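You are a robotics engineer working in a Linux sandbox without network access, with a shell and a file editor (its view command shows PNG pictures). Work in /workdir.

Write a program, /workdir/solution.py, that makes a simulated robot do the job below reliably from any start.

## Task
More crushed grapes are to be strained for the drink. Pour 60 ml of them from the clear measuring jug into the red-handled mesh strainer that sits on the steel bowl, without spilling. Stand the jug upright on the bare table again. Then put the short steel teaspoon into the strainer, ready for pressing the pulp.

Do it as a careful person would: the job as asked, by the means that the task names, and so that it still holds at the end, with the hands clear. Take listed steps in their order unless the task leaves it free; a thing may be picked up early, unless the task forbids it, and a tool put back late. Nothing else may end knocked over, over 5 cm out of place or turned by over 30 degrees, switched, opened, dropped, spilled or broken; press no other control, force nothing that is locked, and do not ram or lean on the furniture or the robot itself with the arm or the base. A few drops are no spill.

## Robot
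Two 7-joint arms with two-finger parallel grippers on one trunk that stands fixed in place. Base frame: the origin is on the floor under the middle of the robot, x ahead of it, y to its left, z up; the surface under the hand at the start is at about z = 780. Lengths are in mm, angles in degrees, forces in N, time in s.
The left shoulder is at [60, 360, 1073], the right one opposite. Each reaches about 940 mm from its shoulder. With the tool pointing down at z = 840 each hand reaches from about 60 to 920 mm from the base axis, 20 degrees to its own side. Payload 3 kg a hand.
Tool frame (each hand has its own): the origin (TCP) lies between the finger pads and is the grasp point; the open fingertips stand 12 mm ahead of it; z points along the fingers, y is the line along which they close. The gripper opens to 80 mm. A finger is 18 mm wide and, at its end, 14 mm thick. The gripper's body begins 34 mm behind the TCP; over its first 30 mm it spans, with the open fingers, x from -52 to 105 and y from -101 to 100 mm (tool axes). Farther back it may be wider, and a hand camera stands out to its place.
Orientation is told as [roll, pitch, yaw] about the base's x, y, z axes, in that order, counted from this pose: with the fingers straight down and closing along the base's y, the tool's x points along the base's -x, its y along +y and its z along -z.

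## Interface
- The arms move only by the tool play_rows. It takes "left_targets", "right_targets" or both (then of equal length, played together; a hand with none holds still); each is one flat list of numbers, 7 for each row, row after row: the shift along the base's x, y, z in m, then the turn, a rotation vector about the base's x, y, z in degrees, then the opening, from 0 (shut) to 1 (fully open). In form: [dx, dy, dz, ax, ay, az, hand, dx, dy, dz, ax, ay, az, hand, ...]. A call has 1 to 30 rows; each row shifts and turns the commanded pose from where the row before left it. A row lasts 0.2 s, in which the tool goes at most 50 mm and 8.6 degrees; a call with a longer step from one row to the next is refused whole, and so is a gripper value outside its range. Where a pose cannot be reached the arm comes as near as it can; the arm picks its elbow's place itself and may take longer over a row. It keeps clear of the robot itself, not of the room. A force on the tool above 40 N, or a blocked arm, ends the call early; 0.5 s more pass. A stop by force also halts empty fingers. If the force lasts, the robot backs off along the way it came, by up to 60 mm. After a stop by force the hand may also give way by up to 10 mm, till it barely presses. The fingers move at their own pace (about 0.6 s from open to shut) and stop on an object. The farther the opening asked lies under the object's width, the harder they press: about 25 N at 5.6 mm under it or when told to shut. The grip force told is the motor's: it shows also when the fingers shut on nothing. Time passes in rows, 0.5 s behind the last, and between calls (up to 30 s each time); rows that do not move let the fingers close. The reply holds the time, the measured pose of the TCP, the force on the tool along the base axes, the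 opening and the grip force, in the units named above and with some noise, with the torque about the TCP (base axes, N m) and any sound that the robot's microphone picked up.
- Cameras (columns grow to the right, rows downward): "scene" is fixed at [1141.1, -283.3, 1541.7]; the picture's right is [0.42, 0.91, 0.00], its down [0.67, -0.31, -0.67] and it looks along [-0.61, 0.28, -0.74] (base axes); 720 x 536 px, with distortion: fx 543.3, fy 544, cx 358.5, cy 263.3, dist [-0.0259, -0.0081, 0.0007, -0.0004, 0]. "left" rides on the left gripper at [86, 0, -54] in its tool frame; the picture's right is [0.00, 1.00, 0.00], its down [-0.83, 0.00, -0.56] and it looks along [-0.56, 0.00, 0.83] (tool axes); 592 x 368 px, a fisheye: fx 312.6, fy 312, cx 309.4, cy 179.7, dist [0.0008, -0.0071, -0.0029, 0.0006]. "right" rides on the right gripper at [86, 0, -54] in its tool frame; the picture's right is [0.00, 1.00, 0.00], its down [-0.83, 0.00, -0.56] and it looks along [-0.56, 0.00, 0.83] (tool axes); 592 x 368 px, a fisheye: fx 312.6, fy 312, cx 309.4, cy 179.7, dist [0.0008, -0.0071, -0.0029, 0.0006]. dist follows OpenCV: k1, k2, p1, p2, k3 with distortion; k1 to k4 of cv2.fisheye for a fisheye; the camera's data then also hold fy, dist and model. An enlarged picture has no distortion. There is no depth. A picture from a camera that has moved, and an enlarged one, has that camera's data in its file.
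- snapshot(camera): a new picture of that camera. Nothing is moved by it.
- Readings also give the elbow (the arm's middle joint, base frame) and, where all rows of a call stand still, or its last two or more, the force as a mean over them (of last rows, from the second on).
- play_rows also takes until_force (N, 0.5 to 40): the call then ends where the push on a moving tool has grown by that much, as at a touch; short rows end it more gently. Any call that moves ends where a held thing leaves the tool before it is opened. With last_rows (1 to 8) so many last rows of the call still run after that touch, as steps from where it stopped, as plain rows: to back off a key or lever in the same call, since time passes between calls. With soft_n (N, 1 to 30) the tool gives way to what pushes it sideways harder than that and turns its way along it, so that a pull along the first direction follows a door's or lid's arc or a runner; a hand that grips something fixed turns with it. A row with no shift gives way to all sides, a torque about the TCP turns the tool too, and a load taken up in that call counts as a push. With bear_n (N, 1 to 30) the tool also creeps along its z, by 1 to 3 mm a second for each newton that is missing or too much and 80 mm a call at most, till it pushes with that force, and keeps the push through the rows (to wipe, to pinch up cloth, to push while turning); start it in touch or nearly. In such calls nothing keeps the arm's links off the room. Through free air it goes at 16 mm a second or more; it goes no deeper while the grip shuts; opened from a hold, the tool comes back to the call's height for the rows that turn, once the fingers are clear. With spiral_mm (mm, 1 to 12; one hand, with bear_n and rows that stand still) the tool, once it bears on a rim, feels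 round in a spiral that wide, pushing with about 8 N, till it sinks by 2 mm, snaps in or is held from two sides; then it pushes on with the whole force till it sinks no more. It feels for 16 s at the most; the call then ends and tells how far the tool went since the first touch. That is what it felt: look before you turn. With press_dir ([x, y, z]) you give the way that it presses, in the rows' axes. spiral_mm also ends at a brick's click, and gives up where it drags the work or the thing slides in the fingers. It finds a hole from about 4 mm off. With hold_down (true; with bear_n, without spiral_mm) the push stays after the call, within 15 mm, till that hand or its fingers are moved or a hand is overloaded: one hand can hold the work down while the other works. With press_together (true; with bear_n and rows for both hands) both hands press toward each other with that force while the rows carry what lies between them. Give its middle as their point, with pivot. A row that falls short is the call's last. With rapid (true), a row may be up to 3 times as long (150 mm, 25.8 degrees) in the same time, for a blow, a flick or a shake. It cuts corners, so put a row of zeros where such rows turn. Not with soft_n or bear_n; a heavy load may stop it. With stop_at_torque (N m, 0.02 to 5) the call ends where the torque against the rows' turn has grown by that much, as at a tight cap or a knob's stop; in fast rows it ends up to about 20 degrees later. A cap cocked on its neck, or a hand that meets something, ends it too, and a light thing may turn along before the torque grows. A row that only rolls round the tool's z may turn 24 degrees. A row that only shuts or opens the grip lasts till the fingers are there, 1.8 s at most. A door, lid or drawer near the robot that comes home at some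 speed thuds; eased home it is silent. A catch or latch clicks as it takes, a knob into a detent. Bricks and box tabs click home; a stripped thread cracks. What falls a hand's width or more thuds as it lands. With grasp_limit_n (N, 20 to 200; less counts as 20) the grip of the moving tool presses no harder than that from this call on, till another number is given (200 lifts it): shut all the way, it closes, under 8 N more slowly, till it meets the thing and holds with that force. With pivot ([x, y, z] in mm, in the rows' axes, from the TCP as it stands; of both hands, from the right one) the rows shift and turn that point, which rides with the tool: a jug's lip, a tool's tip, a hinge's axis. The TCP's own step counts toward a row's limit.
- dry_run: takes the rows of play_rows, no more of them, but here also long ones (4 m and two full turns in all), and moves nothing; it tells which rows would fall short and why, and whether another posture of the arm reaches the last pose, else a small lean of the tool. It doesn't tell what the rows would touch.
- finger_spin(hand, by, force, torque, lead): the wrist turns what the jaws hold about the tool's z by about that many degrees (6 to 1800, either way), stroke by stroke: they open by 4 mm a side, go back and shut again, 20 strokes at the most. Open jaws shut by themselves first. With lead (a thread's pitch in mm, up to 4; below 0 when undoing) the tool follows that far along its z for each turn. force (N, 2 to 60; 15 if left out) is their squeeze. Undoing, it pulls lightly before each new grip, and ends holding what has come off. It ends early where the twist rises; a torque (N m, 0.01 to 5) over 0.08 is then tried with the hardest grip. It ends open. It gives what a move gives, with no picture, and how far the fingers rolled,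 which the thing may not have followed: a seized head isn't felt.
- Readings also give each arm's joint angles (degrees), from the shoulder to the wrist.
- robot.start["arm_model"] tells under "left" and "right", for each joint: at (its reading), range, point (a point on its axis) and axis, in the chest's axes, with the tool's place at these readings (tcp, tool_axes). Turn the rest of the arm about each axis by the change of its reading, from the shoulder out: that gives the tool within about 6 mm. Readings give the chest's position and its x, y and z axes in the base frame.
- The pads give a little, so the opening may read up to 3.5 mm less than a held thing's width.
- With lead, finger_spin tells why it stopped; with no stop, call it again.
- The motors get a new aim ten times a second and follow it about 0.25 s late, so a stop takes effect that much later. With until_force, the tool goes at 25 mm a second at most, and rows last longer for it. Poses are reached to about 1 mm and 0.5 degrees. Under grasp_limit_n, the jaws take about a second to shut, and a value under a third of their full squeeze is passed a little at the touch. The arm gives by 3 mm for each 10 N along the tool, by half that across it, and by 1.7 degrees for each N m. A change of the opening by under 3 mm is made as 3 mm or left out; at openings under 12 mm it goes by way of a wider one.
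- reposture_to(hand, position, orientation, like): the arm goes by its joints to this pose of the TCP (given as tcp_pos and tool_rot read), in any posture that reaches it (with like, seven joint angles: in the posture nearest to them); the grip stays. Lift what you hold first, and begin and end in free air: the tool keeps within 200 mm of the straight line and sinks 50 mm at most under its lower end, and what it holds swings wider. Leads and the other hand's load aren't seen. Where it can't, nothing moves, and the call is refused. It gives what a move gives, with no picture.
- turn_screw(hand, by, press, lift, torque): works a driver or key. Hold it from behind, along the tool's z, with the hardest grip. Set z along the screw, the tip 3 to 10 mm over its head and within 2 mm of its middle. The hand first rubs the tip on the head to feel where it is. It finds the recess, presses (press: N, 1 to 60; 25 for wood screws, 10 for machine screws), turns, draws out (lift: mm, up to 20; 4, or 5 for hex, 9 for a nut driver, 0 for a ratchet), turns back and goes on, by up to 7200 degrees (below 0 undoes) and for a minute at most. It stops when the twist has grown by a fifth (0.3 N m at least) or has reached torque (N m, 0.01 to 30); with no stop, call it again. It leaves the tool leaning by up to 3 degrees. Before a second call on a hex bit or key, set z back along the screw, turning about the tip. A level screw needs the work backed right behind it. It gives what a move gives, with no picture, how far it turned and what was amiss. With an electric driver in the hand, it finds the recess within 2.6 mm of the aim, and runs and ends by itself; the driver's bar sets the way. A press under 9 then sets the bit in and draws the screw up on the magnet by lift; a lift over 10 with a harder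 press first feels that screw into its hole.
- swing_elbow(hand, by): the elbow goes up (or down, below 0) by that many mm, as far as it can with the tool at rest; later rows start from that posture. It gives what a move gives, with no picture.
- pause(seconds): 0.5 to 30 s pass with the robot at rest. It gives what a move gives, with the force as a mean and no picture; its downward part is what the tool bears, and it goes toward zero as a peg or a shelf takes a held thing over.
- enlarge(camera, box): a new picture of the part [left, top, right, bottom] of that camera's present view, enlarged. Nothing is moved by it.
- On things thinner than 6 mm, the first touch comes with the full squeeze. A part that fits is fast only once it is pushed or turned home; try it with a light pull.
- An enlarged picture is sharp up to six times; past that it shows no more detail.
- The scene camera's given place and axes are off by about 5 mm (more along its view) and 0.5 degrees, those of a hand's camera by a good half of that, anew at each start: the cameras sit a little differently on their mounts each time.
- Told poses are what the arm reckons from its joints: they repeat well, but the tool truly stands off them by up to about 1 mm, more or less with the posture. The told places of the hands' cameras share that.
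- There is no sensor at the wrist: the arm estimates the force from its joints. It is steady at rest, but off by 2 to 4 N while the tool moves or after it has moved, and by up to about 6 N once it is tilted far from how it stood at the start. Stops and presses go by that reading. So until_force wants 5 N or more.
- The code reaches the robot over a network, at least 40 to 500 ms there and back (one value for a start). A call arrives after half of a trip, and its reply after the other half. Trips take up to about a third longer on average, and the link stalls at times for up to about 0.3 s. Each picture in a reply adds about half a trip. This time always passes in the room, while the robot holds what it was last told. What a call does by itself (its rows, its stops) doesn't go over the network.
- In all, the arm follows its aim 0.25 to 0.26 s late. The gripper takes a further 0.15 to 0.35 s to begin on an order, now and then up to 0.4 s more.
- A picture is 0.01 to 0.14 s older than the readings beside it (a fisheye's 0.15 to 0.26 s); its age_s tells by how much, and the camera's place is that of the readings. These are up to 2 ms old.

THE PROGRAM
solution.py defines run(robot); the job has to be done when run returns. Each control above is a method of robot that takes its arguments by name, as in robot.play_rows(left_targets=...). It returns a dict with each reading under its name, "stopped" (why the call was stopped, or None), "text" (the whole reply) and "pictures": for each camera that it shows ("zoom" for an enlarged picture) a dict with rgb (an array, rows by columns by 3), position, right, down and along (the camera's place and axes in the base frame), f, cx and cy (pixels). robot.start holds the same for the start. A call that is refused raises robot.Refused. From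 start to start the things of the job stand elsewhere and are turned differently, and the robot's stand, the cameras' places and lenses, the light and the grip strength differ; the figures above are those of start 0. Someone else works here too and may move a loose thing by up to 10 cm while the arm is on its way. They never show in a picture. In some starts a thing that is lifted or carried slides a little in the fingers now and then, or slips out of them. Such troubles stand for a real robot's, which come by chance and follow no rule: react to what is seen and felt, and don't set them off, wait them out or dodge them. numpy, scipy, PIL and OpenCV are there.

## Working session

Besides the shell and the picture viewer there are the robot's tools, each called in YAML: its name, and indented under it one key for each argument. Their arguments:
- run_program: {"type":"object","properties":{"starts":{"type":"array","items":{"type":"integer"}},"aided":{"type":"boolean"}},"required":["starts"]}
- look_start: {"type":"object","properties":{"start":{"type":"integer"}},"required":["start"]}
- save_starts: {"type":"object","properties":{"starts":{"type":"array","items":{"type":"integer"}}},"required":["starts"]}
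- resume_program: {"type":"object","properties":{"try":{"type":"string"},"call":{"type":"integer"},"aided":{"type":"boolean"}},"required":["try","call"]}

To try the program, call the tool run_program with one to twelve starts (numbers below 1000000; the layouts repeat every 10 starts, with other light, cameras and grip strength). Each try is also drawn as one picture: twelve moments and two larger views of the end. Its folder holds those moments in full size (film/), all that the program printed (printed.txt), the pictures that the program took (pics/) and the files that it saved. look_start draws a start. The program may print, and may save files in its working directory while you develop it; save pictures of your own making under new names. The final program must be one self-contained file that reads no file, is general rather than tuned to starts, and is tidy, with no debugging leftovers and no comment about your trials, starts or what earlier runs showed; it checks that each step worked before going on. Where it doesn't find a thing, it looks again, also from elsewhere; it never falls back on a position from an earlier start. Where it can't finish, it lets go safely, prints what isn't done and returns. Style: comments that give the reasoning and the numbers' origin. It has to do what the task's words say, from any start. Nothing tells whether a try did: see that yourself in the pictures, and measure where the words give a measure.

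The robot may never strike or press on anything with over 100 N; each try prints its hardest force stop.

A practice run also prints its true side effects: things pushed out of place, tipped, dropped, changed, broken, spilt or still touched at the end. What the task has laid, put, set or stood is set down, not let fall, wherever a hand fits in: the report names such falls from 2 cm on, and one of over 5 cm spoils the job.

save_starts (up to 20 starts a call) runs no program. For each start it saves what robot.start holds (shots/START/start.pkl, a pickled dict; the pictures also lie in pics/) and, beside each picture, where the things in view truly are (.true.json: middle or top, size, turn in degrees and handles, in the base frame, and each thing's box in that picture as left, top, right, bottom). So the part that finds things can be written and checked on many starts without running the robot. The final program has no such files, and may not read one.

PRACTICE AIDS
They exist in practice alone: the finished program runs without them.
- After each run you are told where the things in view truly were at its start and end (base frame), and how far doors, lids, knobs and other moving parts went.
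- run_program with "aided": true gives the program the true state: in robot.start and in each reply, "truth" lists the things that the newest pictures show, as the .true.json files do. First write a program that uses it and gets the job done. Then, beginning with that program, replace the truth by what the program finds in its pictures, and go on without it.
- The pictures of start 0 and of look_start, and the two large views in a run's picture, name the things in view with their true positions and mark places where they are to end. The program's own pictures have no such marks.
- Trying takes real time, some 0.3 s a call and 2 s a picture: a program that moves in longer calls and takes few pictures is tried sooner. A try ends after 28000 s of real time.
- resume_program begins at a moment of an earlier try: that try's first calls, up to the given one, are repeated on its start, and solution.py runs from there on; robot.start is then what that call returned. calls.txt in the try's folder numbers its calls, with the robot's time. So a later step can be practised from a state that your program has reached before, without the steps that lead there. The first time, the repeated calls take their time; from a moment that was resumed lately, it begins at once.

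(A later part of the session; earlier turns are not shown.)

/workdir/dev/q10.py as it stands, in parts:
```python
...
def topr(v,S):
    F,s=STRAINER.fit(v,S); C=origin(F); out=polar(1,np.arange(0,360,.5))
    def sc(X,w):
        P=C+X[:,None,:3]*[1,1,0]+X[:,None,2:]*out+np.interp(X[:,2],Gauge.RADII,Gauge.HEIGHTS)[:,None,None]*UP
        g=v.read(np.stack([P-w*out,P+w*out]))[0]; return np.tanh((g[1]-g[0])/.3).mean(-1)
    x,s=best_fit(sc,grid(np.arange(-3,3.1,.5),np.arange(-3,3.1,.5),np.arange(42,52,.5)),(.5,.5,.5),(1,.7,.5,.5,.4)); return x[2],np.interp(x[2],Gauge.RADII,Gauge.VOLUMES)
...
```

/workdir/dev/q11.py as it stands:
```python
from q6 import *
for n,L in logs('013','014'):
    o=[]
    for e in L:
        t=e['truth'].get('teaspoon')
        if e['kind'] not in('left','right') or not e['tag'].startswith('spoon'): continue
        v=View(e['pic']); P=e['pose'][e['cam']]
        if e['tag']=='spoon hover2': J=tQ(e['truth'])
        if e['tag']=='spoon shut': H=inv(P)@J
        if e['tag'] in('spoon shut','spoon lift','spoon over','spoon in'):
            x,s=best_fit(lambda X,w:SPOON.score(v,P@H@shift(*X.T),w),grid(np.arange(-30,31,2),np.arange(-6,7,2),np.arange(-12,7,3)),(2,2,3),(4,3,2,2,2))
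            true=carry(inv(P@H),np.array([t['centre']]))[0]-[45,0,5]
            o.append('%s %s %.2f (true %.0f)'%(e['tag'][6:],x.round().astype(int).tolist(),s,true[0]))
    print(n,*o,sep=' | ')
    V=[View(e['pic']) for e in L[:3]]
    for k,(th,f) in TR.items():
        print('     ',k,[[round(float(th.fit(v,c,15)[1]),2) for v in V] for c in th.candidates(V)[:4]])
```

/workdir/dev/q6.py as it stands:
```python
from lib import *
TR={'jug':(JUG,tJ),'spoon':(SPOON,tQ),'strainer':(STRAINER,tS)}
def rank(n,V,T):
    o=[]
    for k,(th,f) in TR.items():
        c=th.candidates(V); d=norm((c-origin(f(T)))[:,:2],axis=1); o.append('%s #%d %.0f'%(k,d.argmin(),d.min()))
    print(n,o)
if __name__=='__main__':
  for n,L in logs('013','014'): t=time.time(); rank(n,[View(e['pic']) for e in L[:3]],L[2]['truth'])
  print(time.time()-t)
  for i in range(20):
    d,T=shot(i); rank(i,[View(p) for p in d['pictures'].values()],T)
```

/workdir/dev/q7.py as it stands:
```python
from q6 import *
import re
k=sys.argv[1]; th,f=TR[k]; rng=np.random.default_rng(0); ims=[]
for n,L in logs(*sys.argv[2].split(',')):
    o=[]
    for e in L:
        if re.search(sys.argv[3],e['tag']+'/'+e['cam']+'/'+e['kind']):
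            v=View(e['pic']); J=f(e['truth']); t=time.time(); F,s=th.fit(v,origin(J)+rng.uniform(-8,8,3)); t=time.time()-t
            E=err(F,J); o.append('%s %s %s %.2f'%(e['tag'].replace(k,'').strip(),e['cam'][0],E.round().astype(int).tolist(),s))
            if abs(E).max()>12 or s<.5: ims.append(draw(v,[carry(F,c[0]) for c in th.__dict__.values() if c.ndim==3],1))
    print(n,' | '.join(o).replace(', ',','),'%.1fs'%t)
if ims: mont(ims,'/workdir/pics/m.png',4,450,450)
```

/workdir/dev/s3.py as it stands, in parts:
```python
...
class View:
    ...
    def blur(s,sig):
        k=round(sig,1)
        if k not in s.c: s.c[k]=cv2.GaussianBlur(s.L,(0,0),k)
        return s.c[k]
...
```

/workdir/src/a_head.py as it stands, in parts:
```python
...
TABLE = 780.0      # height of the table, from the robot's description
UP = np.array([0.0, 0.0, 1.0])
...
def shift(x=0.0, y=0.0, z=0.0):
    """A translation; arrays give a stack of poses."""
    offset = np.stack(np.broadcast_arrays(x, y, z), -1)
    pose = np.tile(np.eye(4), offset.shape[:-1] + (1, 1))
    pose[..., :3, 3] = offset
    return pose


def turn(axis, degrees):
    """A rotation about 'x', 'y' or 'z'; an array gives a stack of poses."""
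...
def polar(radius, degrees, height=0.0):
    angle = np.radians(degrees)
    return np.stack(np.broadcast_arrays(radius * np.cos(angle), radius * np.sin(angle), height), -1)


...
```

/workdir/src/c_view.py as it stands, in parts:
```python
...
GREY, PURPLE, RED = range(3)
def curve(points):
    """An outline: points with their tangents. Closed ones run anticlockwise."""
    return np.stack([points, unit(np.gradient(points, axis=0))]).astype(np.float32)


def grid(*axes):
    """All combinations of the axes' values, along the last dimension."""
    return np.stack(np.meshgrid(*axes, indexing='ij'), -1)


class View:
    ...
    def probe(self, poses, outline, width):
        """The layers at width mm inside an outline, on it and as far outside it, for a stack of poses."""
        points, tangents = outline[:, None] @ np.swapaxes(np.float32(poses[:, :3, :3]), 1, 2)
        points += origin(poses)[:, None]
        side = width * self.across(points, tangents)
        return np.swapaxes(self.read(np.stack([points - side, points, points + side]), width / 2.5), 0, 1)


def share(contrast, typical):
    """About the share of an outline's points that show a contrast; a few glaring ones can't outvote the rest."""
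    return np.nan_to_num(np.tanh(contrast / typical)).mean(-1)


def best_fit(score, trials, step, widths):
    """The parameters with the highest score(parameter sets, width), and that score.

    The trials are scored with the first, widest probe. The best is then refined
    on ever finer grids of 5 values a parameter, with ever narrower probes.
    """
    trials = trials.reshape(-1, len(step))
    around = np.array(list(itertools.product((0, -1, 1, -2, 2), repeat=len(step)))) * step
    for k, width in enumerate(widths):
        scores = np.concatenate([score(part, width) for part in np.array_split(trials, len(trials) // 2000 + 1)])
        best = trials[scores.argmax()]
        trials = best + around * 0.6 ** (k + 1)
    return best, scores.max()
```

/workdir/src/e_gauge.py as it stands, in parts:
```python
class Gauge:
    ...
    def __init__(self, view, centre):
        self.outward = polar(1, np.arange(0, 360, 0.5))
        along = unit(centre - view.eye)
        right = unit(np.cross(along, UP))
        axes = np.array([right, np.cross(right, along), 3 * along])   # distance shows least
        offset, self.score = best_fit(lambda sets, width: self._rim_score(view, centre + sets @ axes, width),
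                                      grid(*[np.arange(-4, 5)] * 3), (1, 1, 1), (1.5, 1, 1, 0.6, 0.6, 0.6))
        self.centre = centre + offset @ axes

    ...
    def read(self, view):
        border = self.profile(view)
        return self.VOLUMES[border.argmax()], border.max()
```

View /workdir/pics/m.png

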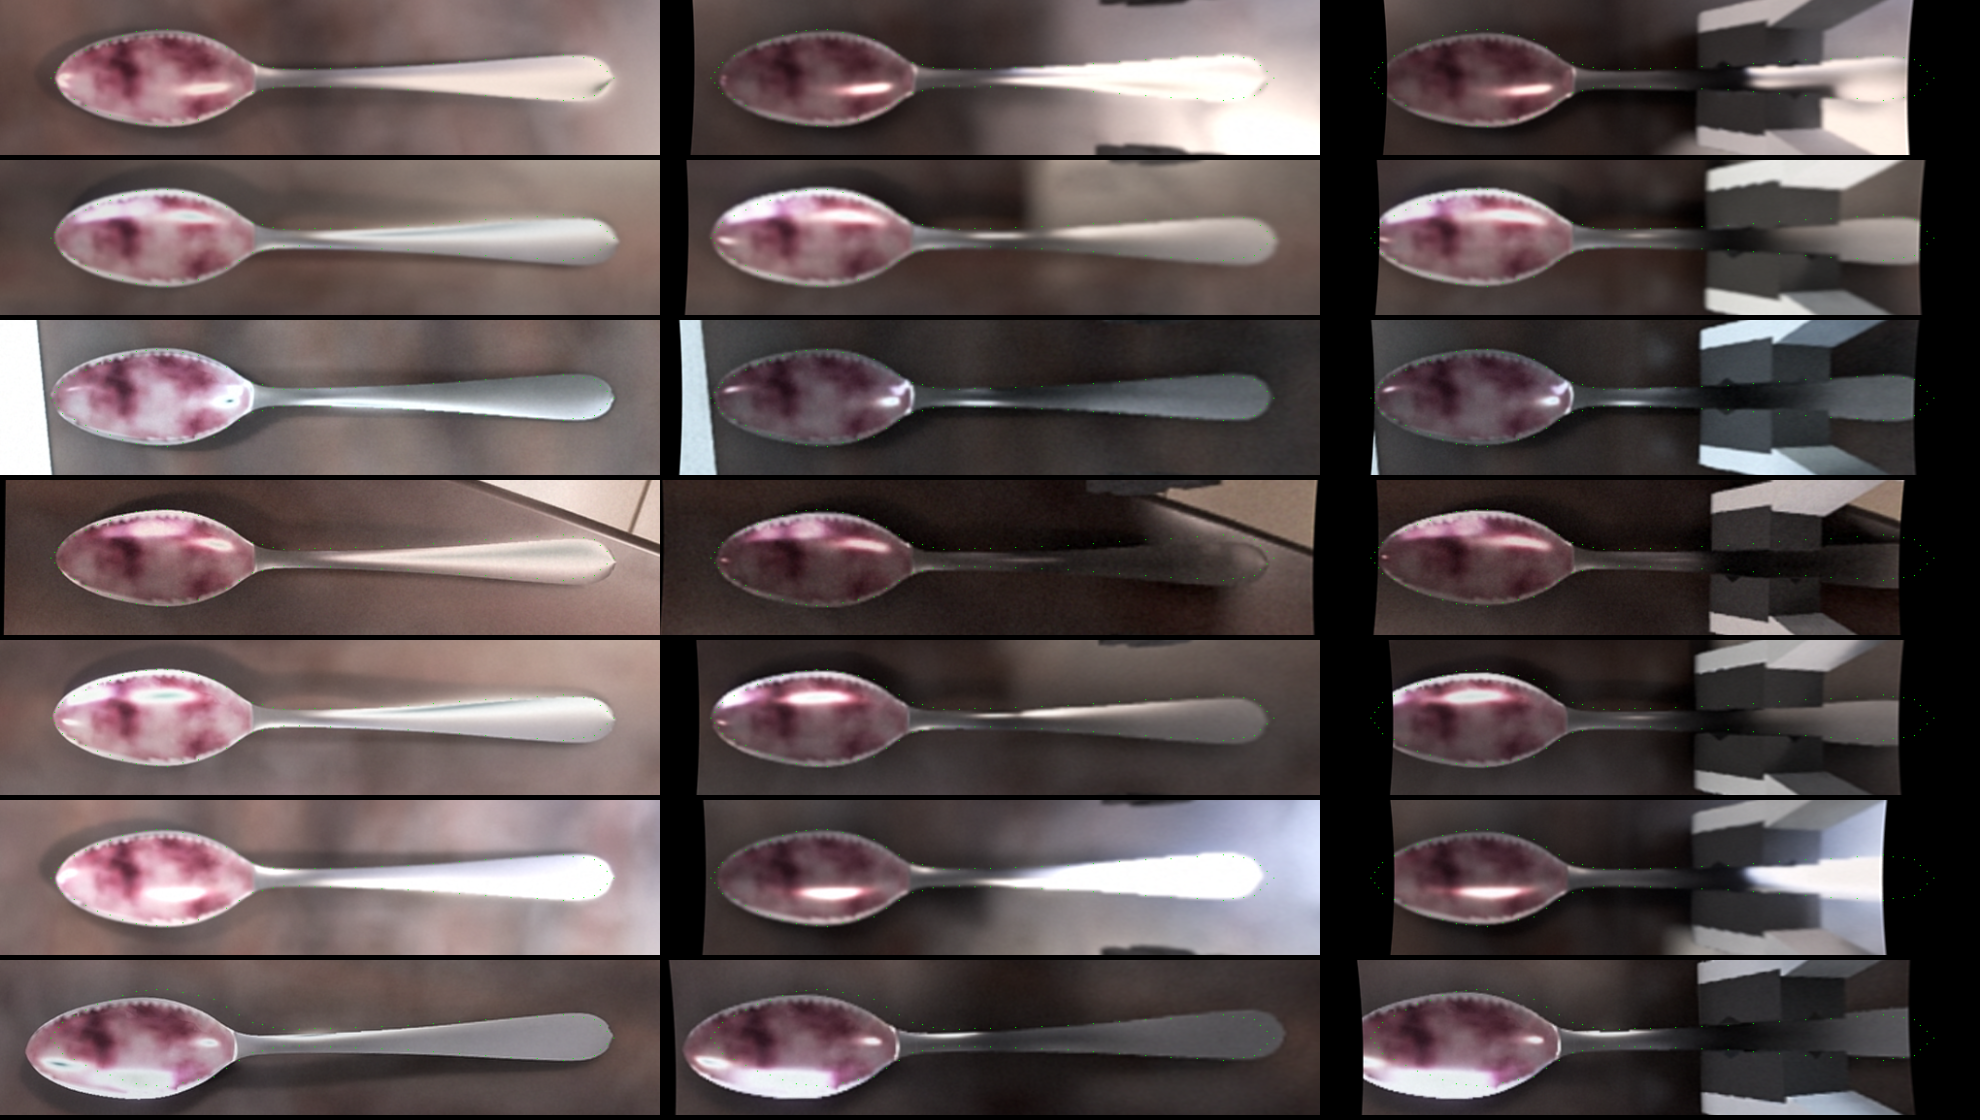

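```bash
cd /workdir && cat > src/d_things.py <<'EOF'

# ----------------------------------------------------------------- things
# The sizes below are those of the utensils, measured in enlarged pictures.

def level_pose(parameters):
    """Poses for sets of x, y, z, yaw."""
    x, y, z, yaw = parameters.T
    return shift(x, y, z) @ turn('z', yaw)


class Thing:
    """A utensil. Its origin lies at a patch that grapes have coloured, and its x runs toward its handle.

    Each has a height (of the origin, at rest), a patch (radius, height over the origin), an extent
    (height over the origin and radius of a ball that holds it) and a score that is 1 for a perfect fit.
    Its pass_mark lies between what it scores and what other things in a kitchen do.
    """

    def candidates(self, views):
        """The places, likeliest first, where the views show a purple patch of the right size."""
        radius, rise = self.patch
        cell = radius / 5
        # The part of the table that the hands can reach.
        plane = grid(np.arange(200, 1000, cell), np.arange(-650, 700, cell), self.height)[:, :, 0]
        total = 0
        for view in views:
            purple = view.read(plane + rise * UP, cell)[PURPLE]
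            # The second highest of eight values around the patch, as the handle may take one.
            ring = np.sort([np.roll(purple, np.rint(step[:2]).astype(int), (0, 1))
                            for step in polar(8, np.arange(0, 360, 45))], 0)[-2]
            middle = cv2.blur(np.nan_to_num(purple, nan=-1), (7, 7))
            total = total + np.sqrt(np.fmax(middle - ring, 0))   # the root favours what several views agree on
        total = cv2.blur(total, (3, 3))
        peaks = (total == cv2.dilate(total, np.ones((15, 15)))) & (total > 0)
        return plane[peaks][np.argsort(-total[peaks])]

    def fit(self, view, near):
        """The score and pose of the best fit within 24 mm of a place, at any yaw.

        A camera's place is off by some mm, so the fit may leave the thing's height, at a small cost.
        """
        def score(sets, width):
            return self.score(view, level_pose(sets), width) - ((sets[:, 2] - self.height) / 50) ** 2
        span = np.arange(-24, 25, 3)
        trials = np.r_[near[:2], self.height, 0] + grid(span, span, 0, np.arange(0, 360, 3))
        value, best = best_fit(score, trials, (3, 3, 3, 3), (4, 3.5, 3, 2.5, 2, 1.5, 1.5))
        best[2] = self.height
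        return value, level_pose(best)


class Jug(Thing):
    name, height, patch, extent, pass_mark = 'jug', TABLE, (50, 15), (75, 130), 0.38
    TOP = 145.0
    LIP = np.array([-71.0, 0.0, 143.0])

    def __init__(self):
        # The spout is two tangents that leave the rim 35 degrees to either side of its tip.
        angle = np.arange(-178, 180, 4)
        flare = np.cos(np.radians(np.maximum(abs(angle) - 145, 0)))
        self.rim = curve(polar(np.minimum(59 / flare, 70.3), angle, self.TOP))
        self.foot = polar(self.radius(0), np.arange(0, 360, 15))
        self.handle = curve(np.array([(68, 0, 133), (80, 0, 132), (91, 0, 126)]
                                     + [(96, 0, z) for z in range(115, 30, -12)]))
        # The red scale (height, from and to what angle): long ticks, short ticks, figures.
        marks = ([(z, -110, -93) for z in (121.6, 95.5, 67, 37)] + [(z, -110, -101) for z in (108.6, 81.4, 52.3)]
                 + [(121.6, -89, -67), (95.5, -89, -77), (67, -89, -77), (37, -89, -77)])
        self.scale = np.hstack([curve(polar(self.radius(z), np.arange(a, b, 2), z)) for z, a, b in marks])

    def radius(self, z):
        return 50.5 + 9.5 * z / self.TOP

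    def scale_score(self, view, poses, width):
        one, on, other = view.probe(poses, self.scale, max(width, 2.5))[:, RED]
        return share(np.maximum(on - np.maximum(one, other), 0), 0.08)

    def score(self, view, poses, width):
        """Clear plastic is a little lighter and less red than the wood behind it; the scale shows on any ground."""
        def sheen(outline, half_width):
            one, on, other = view.probe(poses, outline, half_width)
            ridge = 2 * on - one - other
            return share(ridge[GREY] - ridge[RED], 0.15)
        return (0.45 * sheen(self.rim, width) + 0.1 * sheen(self.handle, 14)
                + 0.45 * self.scale_score(view, poses, width))


class Strainer(Thing):
    name, height, patch, extent, pass_mark = 'strainer', TABLE + 68, (55, -8), (0, 185), 0.42
    RADIUS = 60.0

    def __init__(self):
        self.mouth = curve(polar(self.RADIUS - 3, np.arange(0, 360, 5)))
        self.grip = curve(polar(np.arange(95, 175, 5), 0, -8))

    def score(self, view, poses, width):
        """Dark purple mesh inside a steel rim, and a red grip that points at its middle."""
        inside, _, outside = view.probe(poses, self.mouth, width)
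        one, on, other = view.probe(poses, self.grip, 18)[:, RED]
        return (0.45 * share((inside - outside)[PURPLE], 0.08) + 0.3 * share((outside - inside)[GREY], 0.3)
                + 0.25 * share(on - np.maximum(one, other), 0.2))


class Spoon(Thing):
    name, height, patch, extent, pass_mark = 'teaspoon', TABLE, (15, 6), (0, 135), 0.5
    # Along the spoon: half its width, and the height of its edge over the table.
    SHAPE = np.array([(-27, 0, 6), (-24, 4, 6), (-15, 8.9, 7), (-5, 11.6, 8), (3, 12, 8.5), (15, 9, 9),
                      (24, 3.4, 10), (33, 2.3, 10), (45, 2.4, 9.5), (58, 3, 8), (72, 3.9, 6.5), (86, 4.8, 4.5),
                      (101, 5.7, 2.5), (110, 4.7, 2.5), (115, 0, 2.5)])

    def __init__(self):
        corners = np.vstack([self.SHAPE * [1, -1, 1], self.SHAPE[-2::-1]])
        steps = np.arange(0, len(corners) - 1, 1 / 3)
        outline = curve(np.transpose([np.interp(steps, range(len(corners)), column) for column in corners.T]))
        self.bowl, self.handle = outline[:, outline[0, :, 0] < 24], outline[:, outline[0, :, 0] > 30]
        self.stain = curve(polar(1, np.arange(0, 360, 12)) * [24, 10.3, 0] + [-1, 0, 8])

    def edge_score(self, view, poses, width, outline):
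        """Steel mirrors the room, so an edge may be light or dark; what also changes along it is just clutter."""
        inside, _, outside = view.probe(poses, outline, 0.65 * width)[:, GREY]
        return share(abs(inside - outside) - abs(outside - np.roll(outside, 1, -1)), 0.15)

    def stain_score(self, view, poses, width):
        inside, _, outside = view.probe(poses, self.stain, max(width, 2.5))[:, PURPLE]
        return share(inside - outside, 0.08)

    def score(self, view, poses, width):
        """The weakest of the three parts counts twice: a grape or a long edge has just one of them."""
        parts = np.array([self.stain_score(view, poses, width), self.edge_score(view, poses, width, self.bowl),
                          self.edge_score(view, poses, width, self.handle)])
        return (parts.sum(0) + parts.min(0)) / 4


JUG, STRAINER, SPOON = Jug(), Strainer(), Spoon()

EOF
sed -i 's/    return best, scores.max()/    return scores.max(), best/; s/The parameters with the highest score(parameter sets, width), and that score./The highest score(parameter sets, width), and the parameters that give it./' src/c_view.py
sed -i 's/offset, self.score = best_fit/self.score, offset = best_fit/' src/e_gauge.py
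cd dev; sed -i 's/F,s=th.fit/s,F=th.fit/' q7.py; sed -i 's/F,s=STRAINER/s,F=STRAINER/g; s/x,s=best_fit/s,x=best_fit/' q10.py; sed -i 's/x,s=best_fit/s,x=best_fit/; s/SPOON.score/SPOON.stain_score/; s/th.fit(v,c,15)\[1\]/th.fit(v,c)[0]/; s/for k,(th,f) in TR.items():/for k,(th,f) in list(TR.items())[1:2]:/' q11.py
python q7.py spoon 013,014 'survey spoon|spoon hover1.*zoom|spoon hover2'; python q11.py | sed 's/, /,/g'
```

```text
013_start0 survey l [-10,3,0,-8] 0.47 | survey r [1,-1,0,-1] 0.62 | survey s [9,9,0,-1] 0.79 | hover1 r [1,-2,0,-1] 0.83 | hover2 r [1,-2,0,-1] 0.75 0.8s
014_start1 survey l [-2,0,0,0] 0.75 | survey r [-2,-5,0,0] 0.73 | survey s [-4,0,0,0] 0.79 | hover1 l [2,-1,0,-1] 0.77 | hover2 l [2,-1,0,0] 0.78 0.8s
014_start16 survey l [3,-7,0,2] 0.55 | survey r [10,2,0,0] 0.66 | survey s [-9,5,0,3] 0.58 | hover1 l [1,-1,0,-1] 0.76 | hover2 l [2,-1,0,-1] 0.79 0.6s
014_start2 survey l [-5,0,0,0] 0.81 | survey r [1,-3,0,-1] 0.67 | survey s [-4,11,0,-1] 0.80 | hover1 r [-3,0,0,-1] 0.80 | hover2 r [-5,0,0,0] 0.64 0.8s
014_start3 survey l [6,-3,0,1] 0.61 | survey r [3,1,0,0] 0.72 | survey s [-6,7,0,-1] 0.74 | hover1 r [-2,-3,0,-1] 0.69 | hover2 r [-3,-2,0,0] 0.85 0.6s
014_start5 survey l [1,-2,0,-1] 0.78 | survey r [2,2,0,0] 0.59 | survey s [7,-3,0,0] 0.71 | hover1 r [1,1,0,0] 0.75 | hover2 r [0,0,0,0] 0.80 0.7s
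014_start8 survey l [2,0,0,1] 0.60 | survey r [-4,2,0,0] 0.81 | survey s [-1,4,0,0] 0.72 | hover1 l [2,1,0,0] 0.55 | hover2 l [0,0,0,1] 0.59 0.6s
013_start0 | shut [2,-1,0] 0.73 (true 0) | lift [5,-2,2] 0.81 (true 4) | over [12,-2,-13] 0.75 (true 7) | in [8,-2,-6] 0.58 (true 7)
      spoon [[0.17,0.39,0.64],[0.24,0.27,0.35],[0.32,0.12,0.16],[0.02,0.03,0.06]]
014_start1 | shut [6,-2,-7] 0.75 (true -0) | lift [5,-2,-7] 0.76 (true -1) | over [5,-2,-10] 0.69 (true -1) | in [3,-2,-2] 0.64 (true -0)
      spoon [[0.44,0.59,0.74],[0.04,0.32,0.22],[0.24,0.12,0.26],[0.26,0.18,0.28]]
014_start16 | shut [6,-2,-10] 0.74 (true 0) | lift [3,-1,1] 0.81 (true 0) | over [7,-3,-11] 0.65 (true 0) | in [3,-3,-3] 0.60 (true 0)
      spoon [[0.43,0.46,0.49],[0.02,0.28,0.36],[0.05,0.12,0.39],[0.09,0.14,0.33]]
014_start2 | shut [-2,0,3] 0.77 (true 0) | lift [-2,-1,2] 0.76 (true -0) | over [0,-10,6] 0.61 (true 3) | in [1,0,-7] 0.56 (true 3)
      spoon [[0.54,0.59,0.48],[0.23,0.23,0.25],[0.23,0.25,0.31],[0.16,0.13,0.18]]
014_start3 | shut [1,-3,-4] 0.70 (true -0) | lift [2,0,-14] 0.71 (true -1)
      spoon [[0.53,0.54,0.64],[0.23,0.13,0.26],[0.33,0.24,0.2],[0.22,0.29,0.16]]
014_start5 | shut [3,0,1] 0.71 (true 0) | lift [5,0,-3] 0.69 (true -0) | over [4,0,-3] 0.60 (true 0) | in [1,-1,1] 0.54 (true 1)
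      spoon [[0.5,0.48,0.61],[0.2,0.15,0.31],[0.15,0.07,0.2],[0.15,0.3,0.19]]
014_start8 | shut [3,-1,-1] 0.81 (true 0) | lift [4,-1,-5] 0.81 (true -0) | over [4,-1,-2] 0.59 (true 0) | in [2,-1,3] 0.55 (true 1)
      spoon [[0.56,0.59,0.58],[0.04,0.3,0.13],[0.24,0.23,0.28],[0.18,0.08,0.17]]
```

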